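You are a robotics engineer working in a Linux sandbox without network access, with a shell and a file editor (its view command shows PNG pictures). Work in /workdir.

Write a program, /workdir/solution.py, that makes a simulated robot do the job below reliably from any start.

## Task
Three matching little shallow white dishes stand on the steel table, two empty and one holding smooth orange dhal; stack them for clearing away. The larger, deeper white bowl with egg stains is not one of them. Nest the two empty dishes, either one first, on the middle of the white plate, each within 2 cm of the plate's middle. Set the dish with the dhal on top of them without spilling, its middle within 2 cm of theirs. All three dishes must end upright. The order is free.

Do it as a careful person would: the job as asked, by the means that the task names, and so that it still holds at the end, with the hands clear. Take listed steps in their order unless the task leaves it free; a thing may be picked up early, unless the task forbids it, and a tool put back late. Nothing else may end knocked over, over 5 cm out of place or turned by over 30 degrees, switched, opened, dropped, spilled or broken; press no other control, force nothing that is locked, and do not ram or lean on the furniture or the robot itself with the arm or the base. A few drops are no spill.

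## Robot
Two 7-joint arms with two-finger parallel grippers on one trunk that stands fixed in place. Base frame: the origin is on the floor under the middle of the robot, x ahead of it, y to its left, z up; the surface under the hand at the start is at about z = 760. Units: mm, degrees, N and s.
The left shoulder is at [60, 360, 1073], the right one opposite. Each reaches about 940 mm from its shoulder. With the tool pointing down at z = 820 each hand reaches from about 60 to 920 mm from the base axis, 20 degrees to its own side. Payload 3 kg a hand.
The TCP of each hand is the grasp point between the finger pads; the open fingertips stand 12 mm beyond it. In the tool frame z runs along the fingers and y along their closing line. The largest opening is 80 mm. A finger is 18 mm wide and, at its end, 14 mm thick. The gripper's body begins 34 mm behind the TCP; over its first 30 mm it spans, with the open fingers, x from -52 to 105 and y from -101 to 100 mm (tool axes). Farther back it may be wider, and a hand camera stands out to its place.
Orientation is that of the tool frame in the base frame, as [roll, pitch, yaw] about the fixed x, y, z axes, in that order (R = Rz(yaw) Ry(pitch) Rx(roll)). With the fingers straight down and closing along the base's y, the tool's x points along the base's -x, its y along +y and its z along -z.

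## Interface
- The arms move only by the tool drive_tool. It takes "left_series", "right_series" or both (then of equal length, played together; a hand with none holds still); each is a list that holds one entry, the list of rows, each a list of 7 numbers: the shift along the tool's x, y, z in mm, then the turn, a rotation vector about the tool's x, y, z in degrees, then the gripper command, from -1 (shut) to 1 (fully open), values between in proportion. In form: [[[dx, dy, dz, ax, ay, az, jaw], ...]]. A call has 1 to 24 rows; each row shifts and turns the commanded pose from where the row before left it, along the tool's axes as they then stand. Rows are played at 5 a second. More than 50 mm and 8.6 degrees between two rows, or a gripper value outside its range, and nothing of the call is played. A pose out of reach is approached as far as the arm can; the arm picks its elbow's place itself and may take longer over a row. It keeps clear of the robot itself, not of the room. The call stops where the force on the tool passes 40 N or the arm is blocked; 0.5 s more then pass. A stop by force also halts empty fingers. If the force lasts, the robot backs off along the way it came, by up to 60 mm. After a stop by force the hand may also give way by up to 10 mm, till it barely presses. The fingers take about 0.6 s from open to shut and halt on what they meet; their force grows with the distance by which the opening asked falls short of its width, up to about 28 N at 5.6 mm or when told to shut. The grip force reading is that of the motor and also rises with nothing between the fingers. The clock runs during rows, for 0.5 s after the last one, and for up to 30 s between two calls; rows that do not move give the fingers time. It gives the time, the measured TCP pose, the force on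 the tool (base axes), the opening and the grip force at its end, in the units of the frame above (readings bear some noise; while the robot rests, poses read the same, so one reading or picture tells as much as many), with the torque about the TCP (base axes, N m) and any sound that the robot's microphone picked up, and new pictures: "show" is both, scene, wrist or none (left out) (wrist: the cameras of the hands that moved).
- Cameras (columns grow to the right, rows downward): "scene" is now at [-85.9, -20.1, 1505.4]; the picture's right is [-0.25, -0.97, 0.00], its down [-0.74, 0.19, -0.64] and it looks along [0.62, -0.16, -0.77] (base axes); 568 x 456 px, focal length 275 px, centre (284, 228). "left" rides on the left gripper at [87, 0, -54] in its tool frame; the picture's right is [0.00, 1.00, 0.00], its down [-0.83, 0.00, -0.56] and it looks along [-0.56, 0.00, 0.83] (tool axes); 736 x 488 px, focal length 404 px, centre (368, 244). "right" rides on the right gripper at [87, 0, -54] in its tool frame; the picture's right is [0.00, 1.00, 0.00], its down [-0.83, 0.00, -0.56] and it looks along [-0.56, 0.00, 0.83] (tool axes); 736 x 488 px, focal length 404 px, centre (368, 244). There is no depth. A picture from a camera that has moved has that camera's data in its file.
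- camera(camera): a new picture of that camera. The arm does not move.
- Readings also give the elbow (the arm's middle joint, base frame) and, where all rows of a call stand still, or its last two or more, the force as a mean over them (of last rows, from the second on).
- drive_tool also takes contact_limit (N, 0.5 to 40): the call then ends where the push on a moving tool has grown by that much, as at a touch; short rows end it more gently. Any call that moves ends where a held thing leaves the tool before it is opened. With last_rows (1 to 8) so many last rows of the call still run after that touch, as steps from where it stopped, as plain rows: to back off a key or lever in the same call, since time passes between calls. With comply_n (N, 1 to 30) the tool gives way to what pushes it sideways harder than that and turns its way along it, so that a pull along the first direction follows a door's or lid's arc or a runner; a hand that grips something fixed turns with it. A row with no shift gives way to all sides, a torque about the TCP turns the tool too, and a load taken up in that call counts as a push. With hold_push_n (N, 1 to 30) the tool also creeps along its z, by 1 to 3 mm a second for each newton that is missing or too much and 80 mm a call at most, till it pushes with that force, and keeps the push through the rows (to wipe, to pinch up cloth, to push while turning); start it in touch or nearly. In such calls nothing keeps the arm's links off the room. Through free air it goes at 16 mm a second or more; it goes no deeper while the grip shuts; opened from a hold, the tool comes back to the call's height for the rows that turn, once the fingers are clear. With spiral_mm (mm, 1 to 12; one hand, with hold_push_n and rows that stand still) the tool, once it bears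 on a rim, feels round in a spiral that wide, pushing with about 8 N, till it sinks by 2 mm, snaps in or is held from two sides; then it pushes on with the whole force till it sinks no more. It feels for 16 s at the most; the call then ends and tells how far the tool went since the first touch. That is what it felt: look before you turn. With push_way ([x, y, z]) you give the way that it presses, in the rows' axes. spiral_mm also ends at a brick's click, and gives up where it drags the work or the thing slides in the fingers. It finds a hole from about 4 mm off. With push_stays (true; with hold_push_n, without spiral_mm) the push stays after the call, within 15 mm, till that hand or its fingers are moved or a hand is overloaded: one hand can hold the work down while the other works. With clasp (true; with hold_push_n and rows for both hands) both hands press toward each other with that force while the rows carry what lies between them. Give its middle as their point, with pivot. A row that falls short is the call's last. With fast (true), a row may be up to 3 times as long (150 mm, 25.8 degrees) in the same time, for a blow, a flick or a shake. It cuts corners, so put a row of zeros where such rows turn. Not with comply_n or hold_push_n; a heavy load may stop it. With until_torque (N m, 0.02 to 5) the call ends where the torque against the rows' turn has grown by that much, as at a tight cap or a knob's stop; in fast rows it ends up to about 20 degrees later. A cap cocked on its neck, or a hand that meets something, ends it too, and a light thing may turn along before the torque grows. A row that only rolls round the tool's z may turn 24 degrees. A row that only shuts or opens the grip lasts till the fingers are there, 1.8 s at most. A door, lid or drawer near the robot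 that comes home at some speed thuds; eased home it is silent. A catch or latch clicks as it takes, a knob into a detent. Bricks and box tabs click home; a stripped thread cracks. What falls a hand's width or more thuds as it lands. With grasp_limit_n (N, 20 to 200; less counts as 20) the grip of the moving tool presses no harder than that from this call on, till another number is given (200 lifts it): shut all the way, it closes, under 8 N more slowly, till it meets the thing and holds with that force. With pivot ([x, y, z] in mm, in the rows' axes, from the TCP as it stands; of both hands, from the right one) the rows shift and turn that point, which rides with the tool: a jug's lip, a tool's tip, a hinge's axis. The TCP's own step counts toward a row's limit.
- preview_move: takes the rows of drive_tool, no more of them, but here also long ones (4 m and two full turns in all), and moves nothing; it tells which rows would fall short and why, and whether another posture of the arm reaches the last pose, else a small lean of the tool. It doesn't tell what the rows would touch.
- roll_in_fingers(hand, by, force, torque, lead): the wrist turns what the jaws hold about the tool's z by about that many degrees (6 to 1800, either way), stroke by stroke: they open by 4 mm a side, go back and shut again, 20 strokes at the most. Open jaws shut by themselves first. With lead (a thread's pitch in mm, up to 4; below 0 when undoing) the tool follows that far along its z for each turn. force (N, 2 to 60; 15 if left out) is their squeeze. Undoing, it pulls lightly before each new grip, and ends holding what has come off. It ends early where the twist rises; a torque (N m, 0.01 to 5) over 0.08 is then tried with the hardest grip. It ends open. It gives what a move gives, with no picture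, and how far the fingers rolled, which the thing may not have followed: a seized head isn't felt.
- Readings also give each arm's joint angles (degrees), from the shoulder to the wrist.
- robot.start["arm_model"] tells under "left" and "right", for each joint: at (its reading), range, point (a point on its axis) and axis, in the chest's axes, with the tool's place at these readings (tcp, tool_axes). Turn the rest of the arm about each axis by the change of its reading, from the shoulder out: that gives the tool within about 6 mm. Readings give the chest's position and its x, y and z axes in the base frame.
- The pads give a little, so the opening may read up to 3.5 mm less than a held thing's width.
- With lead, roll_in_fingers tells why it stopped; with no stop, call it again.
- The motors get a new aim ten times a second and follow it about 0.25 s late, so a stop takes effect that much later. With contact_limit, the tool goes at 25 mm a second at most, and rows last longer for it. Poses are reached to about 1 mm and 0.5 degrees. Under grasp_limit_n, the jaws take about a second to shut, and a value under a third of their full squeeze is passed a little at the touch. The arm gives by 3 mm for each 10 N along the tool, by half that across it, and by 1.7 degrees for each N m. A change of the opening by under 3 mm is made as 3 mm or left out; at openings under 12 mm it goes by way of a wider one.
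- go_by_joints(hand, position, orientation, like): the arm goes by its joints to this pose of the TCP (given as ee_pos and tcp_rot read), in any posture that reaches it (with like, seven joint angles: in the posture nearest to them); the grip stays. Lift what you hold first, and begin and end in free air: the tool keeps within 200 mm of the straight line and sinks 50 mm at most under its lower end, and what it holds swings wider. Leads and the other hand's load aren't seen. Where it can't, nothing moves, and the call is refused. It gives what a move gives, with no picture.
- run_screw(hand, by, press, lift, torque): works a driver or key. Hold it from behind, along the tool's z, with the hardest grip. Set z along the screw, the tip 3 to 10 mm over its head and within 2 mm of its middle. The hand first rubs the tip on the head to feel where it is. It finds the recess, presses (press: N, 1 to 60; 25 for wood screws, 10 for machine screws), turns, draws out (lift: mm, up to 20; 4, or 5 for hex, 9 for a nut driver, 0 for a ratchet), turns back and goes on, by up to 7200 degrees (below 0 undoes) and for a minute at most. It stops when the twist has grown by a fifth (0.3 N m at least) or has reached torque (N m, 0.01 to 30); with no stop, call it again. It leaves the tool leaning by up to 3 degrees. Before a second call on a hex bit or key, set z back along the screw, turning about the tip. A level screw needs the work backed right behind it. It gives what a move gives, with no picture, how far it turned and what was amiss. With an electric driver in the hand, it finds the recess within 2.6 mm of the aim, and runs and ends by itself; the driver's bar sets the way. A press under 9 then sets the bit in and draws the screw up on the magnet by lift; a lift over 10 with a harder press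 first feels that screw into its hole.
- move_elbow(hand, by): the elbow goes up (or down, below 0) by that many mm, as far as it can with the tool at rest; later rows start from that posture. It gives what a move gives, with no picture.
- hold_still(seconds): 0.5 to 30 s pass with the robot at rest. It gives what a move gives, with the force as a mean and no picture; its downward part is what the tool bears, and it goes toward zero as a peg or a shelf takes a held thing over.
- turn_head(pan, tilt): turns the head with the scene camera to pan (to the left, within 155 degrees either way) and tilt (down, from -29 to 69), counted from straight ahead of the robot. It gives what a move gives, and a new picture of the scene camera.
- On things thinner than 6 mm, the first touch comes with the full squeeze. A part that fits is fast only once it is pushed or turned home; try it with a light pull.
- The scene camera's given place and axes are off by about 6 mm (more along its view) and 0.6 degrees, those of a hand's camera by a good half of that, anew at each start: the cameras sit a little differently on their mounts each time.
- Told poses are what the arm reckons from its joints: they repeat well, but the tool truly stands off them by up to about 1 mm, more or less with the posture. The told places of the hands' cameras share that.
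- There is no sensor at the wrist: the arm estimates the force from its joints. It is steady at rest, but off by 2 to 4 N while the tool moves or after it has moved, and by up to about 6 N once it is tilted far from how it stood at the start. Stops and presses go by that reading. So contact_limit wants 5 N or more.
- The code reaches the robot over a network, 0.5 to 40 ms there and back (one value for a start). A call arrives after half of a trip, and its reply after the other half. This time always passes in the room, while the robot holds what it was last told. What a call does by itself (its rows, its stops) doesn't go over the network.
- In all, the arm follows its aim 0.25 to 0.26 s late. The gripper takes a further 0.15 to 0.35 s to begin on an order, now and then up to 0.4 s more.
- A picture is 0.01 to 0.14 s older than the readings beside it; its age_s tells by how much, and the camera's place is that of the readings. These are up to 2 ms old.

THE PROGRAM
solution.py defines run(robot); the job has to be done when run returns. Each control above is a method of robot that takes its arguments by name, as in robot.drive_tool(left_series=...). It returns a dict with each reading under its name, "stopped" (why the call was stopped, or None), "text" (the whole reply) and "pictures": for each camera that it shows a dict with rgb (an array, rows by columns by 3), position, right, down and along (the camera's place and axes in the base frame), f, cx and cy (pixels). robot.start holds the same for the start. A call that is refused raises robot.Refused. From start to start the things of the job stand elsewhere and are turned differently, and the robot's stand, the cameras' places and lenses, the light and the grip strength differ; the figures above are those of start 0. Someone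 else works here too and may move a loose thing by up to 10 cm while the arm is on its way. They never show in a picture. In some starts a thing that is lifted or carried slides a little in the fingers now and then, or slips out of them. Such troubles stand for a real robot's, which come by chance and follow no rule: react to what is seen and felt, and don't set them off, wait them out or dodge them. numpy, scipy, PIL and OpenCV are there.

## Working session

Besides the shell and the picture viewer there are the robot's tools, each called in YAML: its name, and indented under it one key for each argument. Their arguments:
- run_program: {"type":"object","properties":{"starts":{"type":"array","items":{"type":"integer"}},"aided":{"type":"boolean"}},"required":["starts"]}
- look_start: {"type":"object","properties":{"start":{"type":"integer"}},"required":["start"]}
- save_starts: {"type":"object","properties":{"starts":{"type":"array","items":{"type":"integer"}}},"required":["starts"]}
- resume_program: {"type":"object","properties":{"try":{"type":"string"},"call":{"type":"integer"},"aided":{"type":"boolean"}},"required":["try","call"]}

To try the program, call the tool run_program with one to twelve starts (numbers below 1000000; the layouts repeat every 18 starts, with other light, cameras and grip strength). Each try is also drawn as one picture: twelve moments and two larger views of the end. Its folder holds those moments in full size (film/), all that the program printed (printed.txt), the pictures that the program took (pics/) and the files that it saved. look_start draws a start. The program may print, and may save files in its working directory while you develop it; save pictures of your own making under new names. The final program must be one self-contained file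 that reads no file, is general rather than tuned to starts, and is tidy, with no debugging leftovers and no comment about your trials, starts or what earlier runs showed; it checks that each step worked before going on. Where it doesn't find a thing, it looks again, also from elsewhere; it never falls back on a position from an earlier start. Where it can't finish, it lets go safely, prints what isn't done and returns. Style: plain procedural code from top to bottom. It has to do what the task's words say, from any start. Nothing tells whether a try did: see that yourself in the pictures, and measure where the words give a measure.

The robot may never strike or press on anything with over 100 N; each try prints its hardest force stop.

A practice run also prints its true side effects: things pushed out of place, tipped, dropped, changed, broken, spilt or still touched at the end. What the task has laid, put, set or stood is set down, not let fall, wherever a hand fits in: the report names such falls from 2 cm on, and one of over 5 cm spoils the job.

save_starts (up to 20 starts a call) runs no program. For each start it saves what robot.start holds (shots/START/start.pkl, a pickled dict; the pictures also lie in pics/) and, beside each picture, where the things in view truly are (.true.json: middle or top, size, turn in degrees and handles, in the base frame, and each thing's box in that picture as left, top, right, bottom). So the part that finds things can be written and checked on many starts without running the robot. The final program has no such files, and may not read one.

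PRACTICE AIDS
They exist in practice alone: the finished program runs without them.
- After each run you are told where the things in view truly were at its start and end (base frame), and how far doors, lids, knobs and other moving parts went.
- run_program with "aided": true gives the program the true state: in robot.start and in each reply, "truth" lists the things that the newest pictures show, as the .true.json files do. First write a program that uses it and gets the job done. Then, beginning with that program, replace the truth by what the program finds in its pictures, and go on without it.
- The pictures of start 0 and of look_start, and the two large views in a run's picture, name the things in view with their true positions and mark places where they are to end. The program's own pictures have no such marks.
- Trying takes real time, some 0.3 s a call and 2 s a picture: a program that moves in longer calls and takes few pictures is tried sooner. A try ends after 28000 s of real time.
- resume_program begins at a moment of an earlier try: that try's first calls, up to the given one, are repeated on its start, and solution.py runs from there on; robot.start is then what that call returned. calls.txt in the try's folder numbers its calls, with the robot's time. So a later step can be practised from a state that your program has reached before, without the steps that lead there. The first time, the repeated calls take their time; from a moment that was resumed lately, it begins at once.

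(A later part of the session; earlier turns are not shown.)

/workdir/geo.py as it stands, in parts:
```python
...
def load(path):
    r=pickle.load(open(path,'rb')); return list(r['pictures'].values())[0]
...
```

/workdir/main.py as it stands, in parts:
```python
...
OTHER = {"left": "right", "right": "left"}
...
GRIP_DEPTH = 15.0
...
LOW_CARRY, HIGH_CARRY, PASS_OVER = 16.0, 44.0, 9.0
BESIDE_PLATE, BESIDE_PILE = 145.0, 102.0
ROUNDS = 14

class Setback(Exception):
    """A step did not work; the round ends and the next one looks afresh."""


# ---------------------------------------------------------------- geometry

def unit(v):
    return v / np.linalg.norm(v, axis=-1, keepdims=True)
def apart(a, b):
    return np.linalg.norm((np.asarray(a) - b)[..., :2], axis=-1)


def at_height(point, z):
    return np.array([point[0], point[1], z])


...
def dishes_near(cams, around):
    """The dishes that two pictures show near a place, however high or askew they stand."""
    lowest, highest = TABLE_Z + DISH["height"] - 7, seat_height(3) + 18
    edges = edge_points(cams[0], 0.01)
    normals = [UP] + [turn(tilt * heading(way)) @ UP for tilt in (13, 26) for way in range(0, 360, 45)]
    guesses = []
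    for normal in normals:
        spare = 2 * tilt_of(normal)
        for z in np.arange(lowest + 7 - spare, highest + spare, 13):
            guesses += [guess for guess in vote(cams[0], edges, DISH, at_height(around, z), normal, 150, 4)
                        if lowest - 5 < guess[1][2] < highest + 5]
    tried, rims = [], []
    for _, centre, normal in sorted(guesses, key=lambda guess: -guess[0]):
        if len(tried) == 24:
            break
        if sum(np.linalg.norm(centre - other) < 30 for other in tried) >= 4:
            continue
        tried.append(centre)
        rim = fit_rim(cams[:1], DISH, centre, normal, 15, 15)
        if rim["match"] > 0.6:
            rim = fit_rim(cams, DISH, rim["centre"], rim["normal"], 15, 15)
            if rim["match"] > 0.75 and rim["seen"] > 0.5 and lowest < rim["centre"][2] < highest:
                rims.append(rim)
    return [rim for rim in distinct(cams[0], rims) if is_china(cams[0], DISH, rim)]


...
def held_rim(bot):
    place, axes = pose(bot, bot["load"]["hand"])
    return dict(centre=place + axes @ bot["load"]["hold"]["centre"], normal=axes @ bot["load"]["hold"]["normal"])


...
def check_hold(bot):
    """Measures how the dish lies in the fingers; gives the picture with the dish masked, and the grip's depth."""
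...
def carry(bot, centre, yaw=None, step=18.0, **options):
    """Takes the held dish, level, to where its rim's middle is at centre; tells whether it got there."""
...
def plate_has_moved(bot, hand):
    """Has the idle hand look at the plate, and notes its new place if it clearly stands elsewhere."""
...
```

```bash
cd /workdir && sed -n 420,1000p main.py
```

```text
                                               like=bot["robot"].start[hand + "_joint angles"])
    except bot["robot"].Refused:
        return False
    return np.linalg.norm(pose(bot, hand)[0] - goal[0]) < 6


def aim(eye, target):
    """The pose of the tool whose camera looks from eye at target."""
    lean = np.degrees(np.arctan2(apart(target, eye), eye[2] - target[2])) - CAMERA_LEAN
    axes = turn(bearing(target - eye) * UP) @ turn([0, -lean, 0]) @ FINGERS_DOWN
    return eye - axes @ CAMERA_IN_TOOL, axes


def park(bot, hand):
    """Draws the hand back to its own side, from where it watches the plate."""
    eye = shoulder(hand) + [230, 150 * SIDE[hand], 20]
    target = bot["plate"]["centre"] if bot["plate"] else at_height(eye + [300, 0, 0], TABLE_Z)
    goal = aim(eye, target + unit(at_height(target - eye, 0)) * min(0, 650 - apart(target, eye)))
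    if np.linalg.norm(pose(bot, hand)[0] - goal[0]) > 25:
        travel(bot, hand, goal)


# ---------------------------------------------------------------- looking

def look(bot, hand):
    pic = bot["robot"].camera(camera=hand)["pictures"][hand]
    return prepare(pic, bot["offset"][hand], *pose(bot, hand), bot["now"][hand + "_width"])


def nearer_hand(point):
    return min(SIDE, key=lambda hand: apart(point, shoulder(hand)))


def remember(bot, kind, rims):
    for rim in rims:
        bot["sightings"] = [old for old in bot["sightings"]
                            if old["kind"] is not kind or apart(old["centre"], rim["centre"]) > 45]
        bot["sightings"].append(dict(rim, kind=kind))


def note_sightings(bot, cam):
    """Remembers what may be a dish or the plate in a wide view."""
    for kind, least in ((PLATE, 0.55), (DISH, 0.72)):
        around = at_height(cam["position"] + 400 * cam["along"], TABLE_Z + kind["height"])
        remember(bot, kind, [rim for rim in standing_rims([cam], kind, around, 600, least)
                             if apart(rim["centre"], shoulder(nearer_hand(rim["centre"]))) < 980
                             and is_china(cam, kind, rim)])


def look_widely(bot, hand, distance, angle):
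    way = heading(angle * SIDE[hand])
    eye = at_height(shoulder(hand) + max(distance - 240, 200) * way, 1120)
    park(bot, OTHER[hand])
    travel(bot, hand, aim(eye, at_height(shoulder(hand) + distance * way, TABLE_Z)))
    note_sightings(bot, look(bot, hand))


def look_closely(bot, point, sweep=0.0):
    """Looks at a place from two sides; gives the plates and dishes there and the edges of everything else."""
    hand = nearer_hand(point)
    park(bot, OTHER[hand])
    distance = apart(point, shoulder(hand))
    back = -max(125, distance - 660) * unit(at_height(point - shoulder(hand), 0))
    cams = []
    for angle in (sweep - 17, sweep + 17):
        travel(bot, hand, aim(at_height(point + turn(angle * UP) @ back, 1040), at_height(point, TABLE_Z + 25)))
        cams.append(look(bot, hand))
    dishes = dishes_near(cams, point)
    for cam in cams:
        for dish in dishes:
            hide(cam, shell(DISH, dish, 3))
    plates = [rim for rim in standing_rims(cams, PLATE, at_height(point, TABLE_Z + PLATE["height"]), 260, 0.6, 0.4)
              if is_china(cams[0], PLATE, rim)]
    bot["sightings"] = [old for old in bot["sightings"] if apart(old["centre"], point) > 70]
    remember(bot, DISH, dishes)
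    remember(bot, PLATE, plates)
    clutter = []
    for cam in cams:
        for plate in plates + [bot["plate"]] * bool(bot["plate"]):
            hide(cam, shell(PLATE, plate, 7))
        clutter.append(back_project(cam, edge_points(cam, 0.035)[0], TABLE_Z * UP, UP))
    clutter = np.vstack(clutter)
    clutter = np.unique(np.round(clutter[apart(clutter, point) < 350] / 5) * 5, axis=0)
    return dict(point=point, plates=plates, dishes=dishes, clutter=clutter)


def search(bot, kind, wanted, rank):
    """Checks sightings from close by, and gathers more from other places, until a wanted thing is confirmed."""
    views = [(hand, distance, angle)
             for distance, angle in ((600, -22), (780, -18), (400, -20), (600, 20), (760, 40), (400, 35), (620, 70))
             for hand in SIDE]
    checked = []
    while True:
        fresh = [old for old in bot["sightings"] if old["kind"] is kind and wanted(old)
                 and sum(apart(old["centre"], point) < 40 for point in checked) < 2]
        if fresh:
            point = min(fresh, key=rank)["centre"]
            again = any(apart(point, other) < 40 for other in checked)
            checked.append(point)
            view = look_closely(bot, point, 30.0 * again)
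            found = [rim for rim in view["plates" if kind is PLATE else "dishes"]
                     if wanted(rim) and apart(rim["centre"], point) < 45]
            if found:
                return min(found, key=lambda rim: apart(rim["centre"], point)), view
        elif views:
            look_widely(bot, *views.pop(0))
        else:
            return None, None


# ---------------------------------------------------------------- planning

def pinch_pose(dish, angle, facing, lean):
    """The tool astride the dish's wall on the side at this angle; facing (1 or -1) picks the camera's side."""
    out = levelling(dish["normal"]).T @ heading(angle)
    z = -np.cos(np.radians(lean)) * dish["normal"] - np.sin(np.radians(lean)) * out
    x = facing * np.cross(out, -dish["normal"])
    place = dish["centre"] + LIP * dish["normal"] + DISH["radius"] * out + (GRIP_DEPTH - FINGERTIP) * z
    return place, np.c_[x, np.cross(z, x), z]


def hold_of(dish, place, axes):
    """The rim as it lies in the tool's frame."""
    return dict(centre=axes.T @ (dish["centre"] - place), normal=axes.T @ dish["normal"])


def carrying_pose(hold, centre, yaw):
    """The pose of the tool that holds the dish level with its rim's middle at centre."""
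    axes = levelling(FINGERS_DOWN @ hold["normal"]) @ FINGERS_DOWN
    axes = turn((yaw - bearing(-axes[:, 0])) * UP) @ axes
    return centre - axes @ hold["centre"], axes


def pose_cost(hand, place, axes, solid, clutter):
    """How awkward a pose is: for the arm, and for what stands around. Infinite where it can't be taken."""
    length, twist = stretch(hand, place, axes), abs(wrist_turn(hand, place, axes)[1])
    if length > LONGEST_ARM or twist > 150:
        return np.inf

    def in_hand(points, lowest):
        x, y, z = ((points - place) @ axes).T
        fingers = (np.abs(x) < 14) & (np.abs(y) < READY / 2 + 19) & (z < FINGERTIP + 3)
        body = (x > -57) & (x < 110) & (np.abs(y) < 106) & (z < lowest)
        return fingers, body

    if np.any(in_hand(solid, -30)) or place[2] - 34 * axes[2, 2] - 101 * abs(axes[2, 1]) < TABLE_Z + 8:
        return np.inf
    at_fingers = in_hand(clutter + 30 * UP, -30)[0].sum()
    under_body = in_hand(clutter + 100 * UP, -30)[1].sum()
    return ((max(length - 640, 0) / 30) ** 2 + (max(430 - length, 0) / 40) ** 2 + (max(twist - 90, 0) / 30) ** 2
            + min(at_fingers / 2, 6) + np.sqrt(under_body) / 3)


def way_there(dish, goal, plate, top_z, obstacles):
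    """The stops of the rim's middle: it stays as low as it can, and is high only at the plate."""
    start = dish["centre"]
    on_plate = [apart(end, plate["centre"]) < 125 for end in (start, goal)]
    over_z = top_z + LIP + PASS_OVER + DISH["height"]
    away = unit(at_height(start - goal, 0) + 1e-6)
    distance = apart(start, goal)
    if on_plate[0]:
        over_z = max(over_z, start[2] + NEST_STEP + 8, TABLE_Z + DISH["height"] + HIGH_CARRY)
        return [at_height(start, over_z), at_height(goal, over_z)]
    last_low = goal + away * min(distance, BESIDE_PLATE * on_plate[1])
    along = np.clip((obstacles - start) @ -away, 0, apart(start, last_low) + 20)
    in_way = (apart(obstacles, start - along[:, None] * away) < 47) & (apart(obstacles, start) > 50)
    low_z = max(TABLE_Z + DISH["height"] + (HIGH_CARRY if in_way.sum() > 5 else LOW_CARRY), start[2] + 12)
    stops = [at_height(start, low_z), at_height(last_low, low_z)]
    if on_plate[1]:
        over_z = max(over_z, TABLE_Z + DISH["height"] + PLATE["height"] + 14)
        stops += [at_height(goal + away * min(distance, BESIDE_PILE), over_z), at_height(goal, over_z)]
    return stops


def options_for(dish, goal, stops, solid, clutter):
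    """Ways to pinch the dish and to turn it on its way, the easiest first."""
    options = []
    for hand in SIDE:
        for lean, extra in ((0, 0), (8, 12), (15, 24)):
            for facing in (1, -1):
                hold = hold_of(dish, *pinch_pose(dish, 0, facing, DISH["flare"]))
                ends = {yaw: sum(pose_cost(hand, *carrying_pose(hold, centre, yaw), solid, clutter)
                                 for centre in (stops[1], goal)) / 2 for yaw in range(0, 360, 15)}
                for angle in range(0, 360, 15):
                    pinch = pinch_pose(dish, angle, facing, DISH["flare"] + lean)
                    cost = extra + pose_cost(hand, *pinch, solid, clutter)
                    swings = {yaw: abs(wrist_turn(hand, *carrying_pose(hold, goal, yaw))[0] - wrist_turn(hand, *pinch)[0])
                              for yaw in ends if cost + ends[yaw] < np.inf}
                    if swings:
                        yaw = min(swings, key=lambda yaw: ends[yaw] + (swings[yaw] / 50) ** 2)
                        options.append(dict(hand=hand, angle=angle, facing=facing, lean=DISH["flare"] + lean, yaw=yaw,
                                            hold=hold, cost=cost + ends[yaw] + (swings[yaw] / 50) ** 2))
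    return sorted(options, key=lambda option: option["cost"])


def can_follow(bot, hand, poses):
    """Asks the robot whether the arm can go through these poses from where it is."""
    way = []
    for start, goal in zip([pose(bot, hand)] + poses, poses):
        way += path(hand, start, goal, 400, most_turn=50)
    reply = bot["robot"].preview_move(**{hand + "_series": [rows_through(bot, hand, way[:24])]})
    return "would fall short" not in reply["text"]


def plan_move(bot, dish, goal, top_z, clutter):
    """Chooses the hand, its hold and the way for taking the dish to goal; None if neither hand can."""
    others = [old for old in bot["sightings"] if old["kind"] is DISH and apart(old["centre"], dish["centre"]) > 20]
    walls = [shell(DISH, other) for other in others]
    solid = np.vstack([shell(PLATE, bot["plate"])] + walls)
    loose = [wall for wall, other in zip(walls, others) if apart(other["centre"], goal) > 45]
    obstacles = np.vstack([clutter] + loose + [shell(PLATE, bot["plate"])] * int(apart(goal, bot["plate"]["centre"]) > 125))
    stops = way_there(dish, goal, bot["plate"], top_z, obstacles)
    for option in options_for(dish, goal, stops, solid, clutter)[:25]:
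        hand = option["hand"]
        place, axes = pinch_pose(dish, option["angle"], option["facing"], option["lean"])
        poses = [(at_height(place, TRAVEL_Z), axes), (place, axes)]
        poses += [carrying_pose(option["hold"], centre, option["yaw"]) for centre in stops[1:] + [goal]]
        park(bot, OTHER[hand])
        if can_follow(bot, hand, poses):
            return dict(option, stops=stops, goal=goal, top_z=top_z)
    return None


def free_spots(bot, dish, clutter):
    """Bare places between the things of the job where a dish can stand, those easy for both hands first."""
    region = cv2.convexHull(np.array(bot["trodden"], np.float32)[:, :2])
    dishes = [old["centre"] for old in bot["sightings"] if old["kind"] is DISH]
    spots = []
    for distance in (165, 200, 240):
        for angle in range(0, 360, 15):
            spot = at_height(bot["plate"]["centre"] + distance * heading(angle), TABLE_Z + DISH["height"])
            if (cv2.pointPolygonTest(region, (float(spot[0]), float(spot[1])), True) > -30
                    and np.sum(apart(clutter, spot) < 60) < 4 and all(apart(spot, other) > 115 for other in dishes)):
                spots.append(spot)
    return sorted(spots, key=lambda spot: max(max(apart(spot, shoulder(hand)) for hand in SIDE), 780)
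                  + 0.3 * apart(spot, dish["centre"]))


# ---------------------------------------------------------------- handling a dish

def pinch_dish(bot, plan, dish):
    """Comes down astride the dish's wall, watching it on the way, and shuts the jaws."""
    hand = plan["hand"]
    place, axes = pinch_pose(dish, plan["angle"], plan["facing"], plan["lean"])
    if not travel(bot, hand, (at_height(place, TRAVEL_Z), axes), READY):
        raise Setback("the hand could not get above the dish")
    on_table = abs(dish["centre"][2] - TABLE_Z - DISH["height"]) < 4 and tilt_of(dish["normal"]) < 4
    for gap in (65, 27):
        if not move(bot, hand, (place - gap * unit(axes[:, 2] - UP), axes), 20):
            raise Setback("the hand could not get down to the dish")
        rim = fit_rim([look(bot, hand)], DISH, dish["centre"], dish["normal"], 3, 3)
        if rim["match"] < 0.7 or np.linalg.norm(rim["centre"] - dish["centre"]) > 8:
            raise Setback("the dish is no longer where it was")
        dish = dict(rim, centre=at_height(rim["centre"], TABLE_Z + DISH["height"]), normal=UP) if on_table else rim
        place, axes = pinch_pose(dish, plan["angle"], plan["facing"], plan["lean"])
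    move(bot, hand, (place, axes), 5, contact_limit=8)
    if np.linalg.norm(pose(bot, hand)[0] - place) > 4:
        raise Setback("the fingers met something before they were astride the wall")
    set_jaws(bot, hand, SHUT)
    if not 0.8 < bot["now"][hand + "_width"] < 9:
        let_go(bot, hand)
        raise Setback("the jaws did not shut on the dish's wall")
    bot["load"] = dict(hand=hand, hold=hold_of(dish, *pose(bot, hand)), origin=dish["centre"])


def let_go(bot, hand):
    set_jaws(bot, hand, LET_GO if bot["now"][hand + "_width"] < 9 else READY + 10)
    bot["load"] = None
    place, axes = pose(bot, hand)
    move(bot, hand, (place - 28 * axes[:, 2], axes), 8)
    rise(bot, hand)


def held_rim(bot):
    place, axes = pose(bot, bot["load"]["hand"])
    return dict(centre=place + axes @ bot["load"]["hold"]["centre"], normal=axes @ bot["load"]["hold"]["normal"])


def check_grip(bot):
    hand = bot["load"]["hand"]
    if bot["now"][hand + "_width"] < 0.8 or "left the tool" in str(bot["now"]["stopped"]):
        remember(bot, DISH, [dict(held_rim(bot), dhal=bot["load"]["dhal"])])
        bot["now"] = bot["robot"].hold_still(seconds=1.0)
        let_go(bot, hand)
        raise Setback("the dish slipped out of the fingers")


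def check_hold(bot):
    """Measures how the dish lies in the fingers; gives the picture with the dish masked, and the grip's depth."""
    check_grip(bot)
    hand, hold = bot["load"]["hand"], bot["load"]["hold"]
    cam = look(bot, hand)
    place, axes = pose(bot, hand)
    rim = fit_rim([cam], DISH, **held_rim(bot), height_play=10, tilt_play=10)
    if rim["match"] < 0.85:
        outward = -np.sign(hold["centre"][1])
        guesses = []
        for slide in range(-3, 19, 3):
            for droop in range(-10, 35, 5):
                swing = turn([-outward * (DISH["flare"] - droop), 0, 0])
                centre = [0, 0, FINGERTIP - GRIP_DEPTH + slide] + swing @ [0, -outward * DISH["radius"], LIP]
                guesses.append(rate_rim([cam], DISH, place + axes @ centre, axes @ swing @ -UP, 2.5))
        for guess in sorted(guesses, key=lambda guess: -guess["match"])[:6]:
            rim = max(rim, fit_rim([cam], DISH, guess["centre"], guess["normal"], 10, 10), key=lambda rim: rim["match"])
    hold = hold_of(rim, place, axes)
    ring = hold["centre"] + LIP * hold["normal"] + DISH["radius"] * unit(np.cross(np.cross(hold["normal"], -hold["centre"]), hold["normal"]))
    if rim["match"] < 0.65 or abs(ring[1]) > 6:
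        raise Setback("the dish in the fingers could not be made out")
    bot["load"]["hold"] = hold
    hide(cam, shell(DISH, rim, 2))
    return cam, FINGERTIP - ring[2]


def carry(bot, centre, yaw=None, step=18.0, **options):
    """Takes the held dish, level, to where its rim's middle is at centre; tells whether it got there."""
    hand, hold = bot["load"]["hand"], bot["load"]["hold"]
    yaw = bearing(-pose(bot, hand)[1][:, 0]) if yaw is None else yaw
    arrived = move(bot, hand, carrying_pose(hold, centre, yaw), step, hold["centre"], **options)
    check_grip(bot)
    return arrived


def set_down(bot, centre):
    """Lowers the held dish until it stands with its rim near centre; tells whether it does."""
    carry(bot, centre + 6 * UP, step=5, contact_limit=7)
    for _ in range(2):
        carry(bot, centre - 2.5 * UP, step=1.5, contact_limit=5)
        if held_rim(bot)["centre"][2] < centre[2] + 3:
            break
    return held_rim(bot)["centre"][2] < centre[2] + 6


def put_back(bot):
    """Stands the held dish on the table below it or, if that is the plate's place, where it came from."""
    spot = held_rim(bot)["centre"]
    if apart(spot, bot["plate"]["centre"]) < BESIDE_PLATE - 10 or spot[2] > TABLE_Z + DISH["height"] + LOW_CARRY + 8:
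        high = max(spot[2], bot["load"]["clear_z"])
        carry(bot, at_height(spot, high))
        spot = bot["load"]["origin"]
        carry(bot, at_height(spot, high))
    else:
        spot = at_height(spot, TABLE_Z + DISH["height"])
    set_down(bot, spot)
    remember(bot, DISH, [dict(held_rim(bot), dhal=bot["load"]["dhal"])])
    let_go(bot, bot["load"]["hand"])


def plate_has_moved(bot, hand):
    """Has the idle hand look at the plate, and notes its new place if it clearly stands elsewhere."""
    cam = look(bot, hand)
    plates = [rim for rim in standing_rims([cam], PLATE, bot["plate"]["centre"], 140, 0.6, 0.6) if is_china(cam, PLATE, rim)]
    if plates and min(apart(rim["centre"], bot["plate"]["centre"]) for rim in plates) > 25:
        remember(bot, PLATE, plates[:1])
        bot["plate"] = plates[0]
        return True
    return False


def seat_below(cam, goal, level):
    """Where the next dish has to go, as the picture from above the plate shows it."""
    if level == 1:
        kind, height = PLATE, TABLE_Z + PLATE["height"]
    else:
        kind, height = DISH, seat_height(level - 1)
    rims = [fit_rim([cam], kind, at_height(goal, height), height_play=1.5, tilt_play=1)]
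    rims = [rim for rim in rims if rim["match"] > 0.65 and rim["seen"] > 0.2]
    rims = rims or standing_rims([cam], kind, at_height(goal, height), 130, 0.7, 0.25)
    if not rims:
        raise Setback("the place for the dish could not be made out")
    return at_height(rims[0]["centre"], goal[2])


def move_dish(bot, plan, dish, level):
    """Takes the dish to the plan's goal: to this level on the plate or, at level 0, to a spot on the table."""
    hand, stops, goal = plan["hand"], plan["stops"], plan["goal"]
    pinch_dish(bot, plan, dish)
    bot["load"].update(dhal=dish["dhal"], clear_z=max(stop[2] for stop in stops))
    bot["sightings"] = [old for old in bot["sightings"] if old["kind"] is PLATE or apart(old["centre"], dish["centre"]) > 20]
    place, axes = pose(bot, hand)
    if not move(bot, hand, (place + (stops[0][2] - dish["centre"][2]) * UP, axes), 6):
        check_grip(bot)
        raise Setback("the dish could not be lifted")
    for stop in stops[1:]:
        _, depth = check_hold(bot)
        if stop[2] <= stops[0][2] + 1 or stop is stops[2 % len(stops)]:
            if depth < GRIP_DEPTH - 7:
                raise Setback("the dish slid in the fingers")
        if level and stop is stops[2 % len(stops)] and plate_has_moved(bot, OTHER[hand]):
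            raise Setback("the plate is no longer where it was")
        if abs(held_rim(bot)["centre"][2] - stop[2]) > 5 and stop is stops[-1]:
            carry(bot, at_height(held_rim(bot)["centre"], stop[2]))
        if not carry(bot, stop, plan["yaw"]):
            raise Setback("the dish could not be carried on")
    for _ in range(3):
        cam, _ = check_hold(bot)
        goal = seat_below(cam, goal, level) if level else goal
        if apart(held_rim(bot)["centre"], goal) < 6:
            break
        carry(bot, at_height(held_rim(bot)["centre"], stops[-1][2]))
        carry(bot, at_height(goal, stops[-1][2]))
    else:
        raise Setback("the dish could not be brought over its place")
    if not set_down(bot, goal):
        raise Setback("the dish did not go down into its place")
    remember(bot, DISH, [dict(held_rim(bot), dhal=dish["dhal"])])
    let_go(bot, hand)


# ---------------------------------------------------------------- the job

def read_pile(plate, dishes):
    """How many dishes stand as they should on the plate, the top one of them, and those that stand amiss."""
    count, top, amiss = 0, None, []
    for dish in dishes:
        distance, z = apart(dish["centre"], plate["centre"]), dish["centre"][2]
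        level = int(np.clip(round((z - seat_height(1)) / NEST_STEP) + 1, 1, 3))
        if (distance < 12 and tilt_of(dish["normal"]) < 6 and abs(z - seat_height(level)) < 6
                and dish["dhal"] == (level == 3)):
            count, top = level, dish
        elif distance < 125:
            amiss.append(dish)
    return count, top, amiss


def one_round(bot):
    """Looks at the plate and moves the dish that is due; tells whether the pile was found complete."""
    known = bot["plate"]
    if known:
        remember(bot, PLATE, [known])
    plate, view = search(bot, PLATE, lambda rim: True,
                         lambda rim: apart(rim["centre"], known["centre"]) if known else -rim["match"])
    if plate is None:
        raise LookupError("the plate was not found")
    bot["plate"] = plate
    bot["trodden"].append(plate["centre"])
    count, top, amiss = read_pile(plate, view["dishes"])
    bot["count"] = count
    if count == 3:
        return True
    clutter = view["clutter"]
    if amiss:
        dish = max(amiss, key=lambda rim: rim["centre"][2])
    else:
        dish, dish_view = search(bot, DISH, lambda rim: rim["dhal"] == (count == 2) and apart(rim["centre"], plate["centre"]) > 100,
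                                 lambda rim: apart(rim["centre"], plate["centre"]) + 1000 * (rim.get("match", 1) < 0.85))
        if dish is None:
            raise LookupError("the next dish was not found")
        clutter = np.vstack([clutter, dish_view["clutter"]])
    bot["trodden"] += [dish["centre"]] + [old["centre"] for old in bot["sightings"] if old["kind"] is DISH and old.get("match", 0) > 0.9]
    top_z = max([plate["centre"][2]] + [rim["centre"][2] + 45 * np.sin(np.radians(tilt_of(rim["normal"])))
                                        for rim in amiss + [top] if rim is not None and rim is not dish])
    alone = len(amiss) == 1 and (top is not None or dish["centre"][2] < seat_height(1) + 12)
    if (not amiss or alone) and dish["dhal"] == (count == 2):
        goal = at_height((top or plate)["centre"], seat_height(count + 1))
        plan = plan_move(bot, dish, goal, top_z, clutter)
        if plan:
            move_dish(bot, plan, dish, count + 1)
            return False
    for spot in free_spots(bot, dish, clutter)[:8]:
        plan = plan_move(bot, dish, spot, top_z, clutter)
        if plan:
            move_dish(bot, plan, dish, 0)
            return False
    raise Setback("no hand can take the dish")


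def free_hands(bot):
    """Stands a dish that is still held down safely and lifts both hands clear."""
    try:
        if bot["load"]:
            put_back(bot)
    except Setback as setback:
        print("While putting the dish back:", setback)
    for hand in SIDE:
        rise(bot, hand)


def run(robot):
    bot = dict(robot=robot, now=robot.start, opening={hand: OPEN for hand in SIDE}, offset={},
               sightings=[], trodden=[], plate=None, load=None, count=0)
    for hand in SIDE:
        pic = robot.start["pictures"][hand]
        bot["offset"][hand] = camera_offset(pic)
        note_sightings(bot, prepare(pic, bot["offset"][hand], *pose(bot, hand), OPEN))
    for _ in range(ROUNDS):
        try:
            if one_round(bot):
                break
        except (Setback, robot.Refused) as setback:
            print("Looking again:", setback)
            free_hands(bot)
        except LookupError as missing:
            print("Giving up:", missing)
            break
    for hand in SIDE:
        park(bot, hand)
    if bot["count"] == 3:
        print("Done: the three dishes are stacked on the plate, the dhal on top.")
    else:
        print(f"Not done: {bot['count']} of the three dishes were seen standing as they should on the plate.")
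```

```bash
cd /workdir && cat dev.py && cat mont.py && ls runs
```

```text
# ======== development logging only ========
import time as _time, pickle as _pickle
np.set_printoptions(precision=1, suppress=True, linewidth=160)
_n = [0]
def _r(rim):
    return f"{rim['centre']}/{tilt_of(rim['normal']):.0f} m{rim.get('match',0):.2f} s{rim.get('seen',0):.2f}{' dhal' if rim.get('dhal') else ''}"
def _wrap(name, fn):
    old = globals()[name]
    globals()[name] = lambda *a, **k: fn(old, *a, **k)
def _look(old, bot, hand):
    cam = old(bot, hand); _n[0] += 1
    _pickle.dump(dict(pic={k: cam[k] for k in ('rgb','position','right','down','along','f','cx','cy')}, pose=pose(bot, hand), width=bot['now'][hand+'_width'], hand=hand, truth=bot['now'].get('truth')), open(f'{_n[0]:03d}.pkl', 'wb')) if SAVE else 0
    return cam
def _close(old, bot, point, *a):
    t = _time.process_time(); v = old(bot, point, *a)
    print(f"t{bot['now']['time_s']} #{_n[0]} close {point[:2].round()} P", [_r(r) for r in v['plates']], 'D', [_r(r) for r in v['dishes']], f'cpu{_time.process_time()-t:.1f}')
    return v
def _note(old, bot, cam):
    old(bot, cam); print(f'#{_n[0]} wide', [('P' if s['kind'] is PLATE else 'D') + f"{s['centre'][:2].round()}{s.get('match',0):.2f}" for s in bot['sightings']])
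def _plan(old, bot, dish, goal, *a):
    t = _time.process_time(); p = old(bot, dish, goal, *a)
    print('plan', p and ({k: p[k] for k in ('hand','angle','facing','lean','yaw')}, round(float(p['cost']),1), [int(s[2]-795) for s in p['stops']]), goal, f'cpu{_time.process_time()-t:.1f}')
    return p
def _hold(old, bot):
    cam, d = old(bot); h = bot['load']['hand']
    print(f"  #{_n[0]} hold {_r(held_rim(bot))[:-12]} depth {d:.1f} w{bot['now'][h+'_width']}")
    return cam, d
def _fit(old, cams, kind, *a, **k):
    r = old(cams, kind, *a, **k); _last[0] = r; return r
_last = [None]
def _seat(old, cam, goal, level):
    try: return old(cam, goal, level)
    finally: print('  seat', _r(_last[0]), 'expected', goal)
def _set(old, bot, c):
    ok = old(bot, c); h = bot['load']['hand']
    print('  set', ok, held_rim(bot)['centre'] - c, 'F', bot['now'][h+'_contact_force'], str(bot['now']['stopped'])[:20]); return ok
def _play(old, bot, hand, poses, **k):
    ok = old(bot, hand, poses, **k)
    if not ok and 'as much as was asked' not in str(bot['now']['stopped']):
        print('  !play', hand, pose(bot, hand)[0], 'goal', poses[-1][0], bot['now']['stopped'], bot['now'][hand+'_joint angles'], [l for l in bot['now']['text'].split('\n') if 'short' in l or 'note' in l])
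    return ok
def _can(old, bot, hand, poses):
    ok = old(bot, hand, poses)
    if not ok: print('  !preview', hand)
    return ok
for _a, _b in dict(look=_look, look_closely=_close, note_sightings=_note, plan_move=_plan, check_hold=_hold, fit_rim=_fit, seat_below=_seat, set_down=_set, play=_play, can_follow=_can).items():
    _wrap(_a, _b)
SAVE = 1
import sys,pickle
from PIL import Image
d=sys.argv[1]; ns=sys.argv[2:]
im=Image.new('RGB',(736*2,488*((len(ns)+1)//2)))
for i,n in enumerate(ns):
    if n.endswith('.png'): a=Image.open(d+'/'+n)
    else: a=Image.fromarray(list(pickle.load(open(d+'/'+n+'.pkl','rb'))['pictures'].values())[0]['rgb'])
    im.paste(a,((i%2)*736,(i//2)*488))
im.save('m.png')
002_start0
003_start0
004_start0
005_start0
006_start0
007_start1
007_start2
007_start9
008_start0
008_start13
008_start18
```

```bash
cd /workdir && cat main.py dev.py > solution.py && python3 -c "import solution"
```

```text
(no output)
```

run_program:
  starts: [0]

```text
start 0: the program crashed; ended at 64 s after 42 calls; force stops 0; side effects: none; picture: runs/011_start0/film.png
truly, at the start (base frame, mm): dhal dish middle [843.0, 167.0, 778.0], turned -19.0 degrees; used plate middle [720.0, 0.0, 770.0], turned -91.0 degrees; dhal dish middle [542.0, 96.0, 778.0], turned 122.0 degrees; dhal dish middle [644.0, -267.0, 778.0], turned 105.0 degrees; dough crumb middle [670.0, 315.0, 761.0], turned -90.0 degrees; egg middle [504.0, 512.0, 856.0], turned 1.0 degrees; egg middle [562.0, 544.0, 820.0], turned 135.0 degrees; egg middle [533.0, 571.0, 840.0], turned -20.0 degrees; egg middle [627.0, 519.0, 786.0], turned -135.0 degrees; steel basin middle [603.0, 561.0, 822.0], turned -90.0 degrees; egg middle [678.0, 510.0, 785.0], turned 119.0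 degrees; egg middle [603.0, 564.0, 786.0], turned 80.0 degrees; oil brush middle [750.0, -345.0, 766.0], turned -78.0 degrees; egg middle [658.0, 551.0, 785.0], turned 64.0 degrees; blue paper slip middle [786.0, 435.0, 760.0], its own corners [[779.0, 465.0, 760.0], [768.0, 409.0, 760.0], [793.0, 405.0, 760.0], [804.0, 461.0, 760.0]], 100% lying open; egg middle [565.0, 609.0, 820.0], turned -18.0 degrees
truly, at the end (base frame, mm): dhal dish middle [843.0, 167.0, 778.0], turned -19.0 degrees; used plate middle [720.0, 0.0, 770.0], turned -91.0 degrees; dhal dish middle [721.0, 1.0, 784.0], turned 120.0 degrees; dhal dish middle [644.0, -267.0, 778.0], turned 105.0 degrees; fried crumb middle [797.0, 254.0, 761.0], turned -90.0 degrees; dough crumb middle [691.0, 314.0, 761.0], turned -90.0 degrees; fried crumb middle [745.0, 371.0, 761.0], turned -90.0 degrees; square steel pan middle [840.0, 426.0, 810.0], turned -124.0 degrees; dough ball middle [1021.0, 5.0, 781.0]; steel tongs middle [895.0, -126.0, 775.0], turned -93.0 degrees; lid middle [1125.0, 175.0, 818.0], turned -82.0 degrees; steel turner middle [550.0, -600.0, 770.0], turned -90.0 degrees; tub of ghee middle [1125.0, 175.0, 790.0], turned -82.0 degrees; dough ball middle [1024.0, -80.0, 781.0]; eggshell chip middle [980.0, 434.0, 762.0], turned -90.0 degrees; egg middle [678.0, 510.0, 785.0], turned 119.0 degrees
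#0 wide ['P[717.  -1.]1.00', 'D[541.  95.]0.98', 'D[842. 166.]0.92', 'D[688.  22.]0.73']
#0 wide ['D[688.  22.]0.73', 'P[722.  -2.]1.00', 'D[ 644. -270.]0.99', 'D[848. 166.]0.98', 'D[544.  97.]0.97']
t7.0 #2 close [722.  -2.] P ['[720.2  -1.9 781. ]/1 m1.00 s1.00'] D [] cpu1.7
t18.3 #4 close [544.  97.] P ['[718.   -0.9 781.2]/0 m1.00 s0.76'] D ['[541.2  95.7 794.6]/0 m1.00 s1.00'] cpu1.8
plan ({'hand': 'left', 'angle': 105, 'facing': -1, 'lean': 14.0, 'yaw': 195}, 8.1, [16, 16, 32, 32]) [720.2  -1.9 801. ] cpu0.3
  #7 hold [539.   96.2 810.8]/1 depth 14.1 w3.2
  #8 hold [593.2  67.3 811.3]/1 depth 13.6 w3.2
  #10 hold [630.5  46.8 827.2]/0 depth 13.5 w3.2
  #11 hold [719.   -2.9 827.7]/0 depth 13.5 w3.2
  seat [719.8   0.7 779.7]/0 m1.00 s0.50 expected [720.2  -1.9 801. ]
  set True [ 0.1 -0.1 -0.9] F [-1.6, 1.5, 1.2] None
t53.8 #13 close [720.  -2.] P ['[720.1  -2.  780.4]/1 m0.99 s1.00'] D ['[722.6  -0.6 800.1]/1 m1.00 s1.00'] cpu1.8
t64.3 #15 close [848. 166.] P ['[718.8   0.2 780.2]/0 m0.98 s0.51'] D ['[842.5 166.2 794.3]/1 m0.99 s1.00', '[714.4  37.5 845.5]/16 m0.84 s0.52'] cpu2.1
plan None [722.6  -0.6 821. ] cpu0.1
Traceback (most recent call last):
  File "solution.py", line 906, in run
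    if one_round(bot):
       ~~~~~~~~~^^^^^
  File "solution.py", line 878, in one_round
    for spot in free_spots(bot, dish, clutter)[:8]:
                ~~~~~~~~~~^^^^^^^^^^^^^^^^^^^^
  File "solution.py", line 645, in free_spots
    region = cv2.convexHull(np.array(bot["trodden"], np.float32)[:, :2])
cv2.error: OpenCV(4.12.0) /io/opencv/modules/imgproc/src/convhull.cpp:143: error: (-215:Assertion failed) total >= 0 && (depth == CV_32F || depth == CV_32S) in function 'convexHull'
```

```bash
cd /workdir && ls runs/011_start0 runs/011_start0/pics | head -60; cat > mont.py <<'E'
import sys,pickle
from PIL import Image
d=sys.argv[1]; ns=sys.argv[2:]
im=Image.new('RGB',(736*2,488*((len(ns)+1)//2)))
for i,n in enumerate(ns):
    if n.endswith('.png'): a=Image.open(d+'/'+n)
    else: a=Image.fromarray(pickle.load(open(d+'/%03d.pkl'%int(n),'rb'))['pic']['rgb'])
    im.paste(a,((i%2)*736,(i//2)*488))
im.save('m.png')
E
python3 mont.py runs/011_start0 11 12 14 15
```

```text
runs/011_start0:
001.pkl
002.pkl
003.pkl
004.pkl
005.pkl
006.pkl
007.pkl
008.pkl
009.pkl
010.pkl
011.pkl
012.pkl
013.pkl
014.pkl
015.pkl
calls.txt
film
film.png
pics
printed.txt
solution.py

runs/011_start0/pics:
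000_left.json
000_left.png
000_right.json
000_right.png
000_scene.json
000_scene.png
004_right.json
004_right.png
006_right.json
006_right.png
010_left.json
010_left.png
013_left.json
013_left.png
018_left.json
018_left.png
020_left.json
020_left.png
025_left.json
025_left.png
027_left.json
027_left.png
028_right.json
028_right.png
030_left.json
030_left.png
033_left.json
033_left.png
043_right.json
043_right.png
046_right.json
046_right.png
050_left.json
050_left.png
053_left.json
053_left.png
```

View /workdir/m.png

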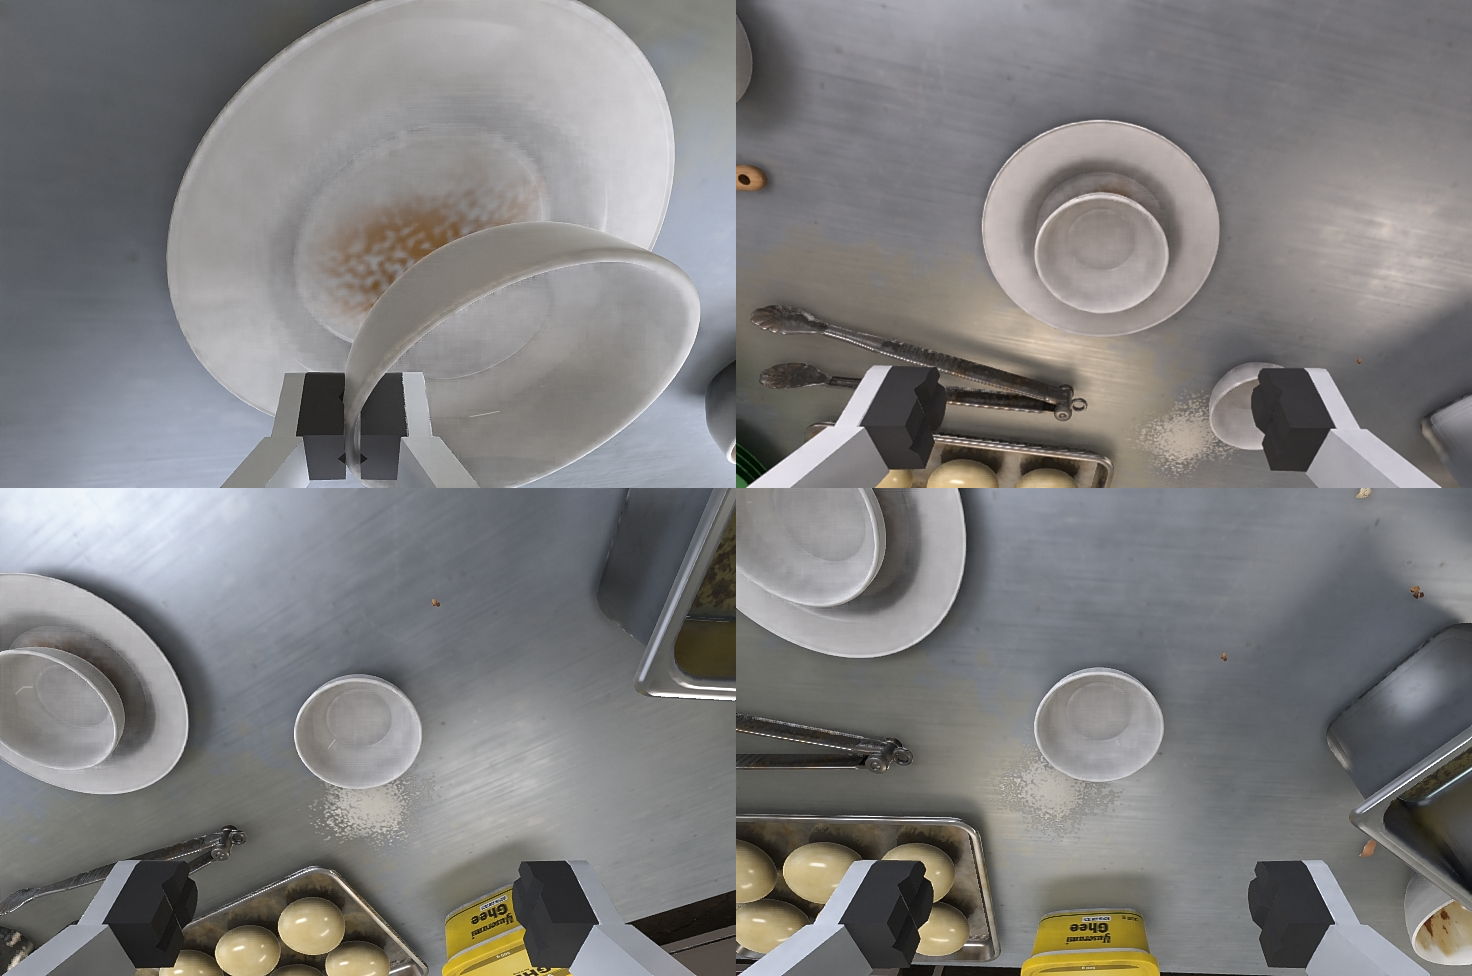

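```bash
cd /workdir && python3 - <<'E'
s=open('main.py').read()
s=s.replace('''            if rim["match"] > 0.75 and rim["seen"] > 0.5 and lowest < rim["centre"][2] < highest:
                rims.append(rim)''','''            if (rim["match"] > 0.75 and rim["seen"] > 0.65 and lowest < rim["centre"][2] < highest
                    and apart(rim["centre"], around) < ON_PLATE + 10):
                rims.append(rim)''')
s=s.replace('''BESIDE_PLATE, BESIDE_PILE = 145.0, 102.0''','''BESIDE_PLATE, ON_PLATE, BESIDE_PILE = 145.0, 125.0, 102.0''')
s=s.replace('''apart(end, plate["centre"]) < 125''','''apart(end, plate["centre"]) < ON_PLATE''')
s=s.replace('''bot["plate"]["centre"]) > 125))''','''bot["plate"]["centre"]) > ON_PLATE))''')
s=s.replace('''elif distance < 125:''','''elif distance < ON_PLATE:''')
s=s.replace('''cv2.convexHull(np.array(bot["trodden"], np.float32)[:, :2])''','''cv2.convexHull(np.array([place[:2] for place in bot["trodden"]], np.float32))''')
old=s[s.index('    for stop in stops[1:]:\n        _, depth'):s.index('    for _ in range(3):\n        cam, _ = check_hold')]
new='''    for reached, stop in zip(stops, stops[1:]):
        _, depth = check_hold(bot)
        here = held_rim(bot)["centre"]
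        if apart(here, bot["plate"]["centre"]) > ON_PLATE:
            if depth < GRIP_DEPTH - 7:
                raise Setback("the dish slid in the fingers")
            if plate_has_moved(bot, OTHER[hand]):
                raise Setback("the plate is no longer where it was")
        if here[2] < reached[2] - 4:
            carry(bot, at_height(here, reached[2]))
        if not carry(bot, stop, plan["yaw"]):
            raise Setback("the dish could not be carried on")
'''
s=s.replace(old,new)
s=s.replace('''class Setback(Exception):
    """A step did not work; the round ends and the next one looks afresh."""
''','''class Setback(Exception):
    """A step did not work; the round ends and the next one looks afresh."""


class Missing(Exception):
    """A thing was not found from any of the places to look from."""
''')
s=s.replace('raise LookupError(','raise Missing(').replace('except LookupError as','except Missing as')
open('main.py','w').write(s)
E
cat main.py dev.py > solution.py && python3 -c "import solution"
```

```text
(no output)
```

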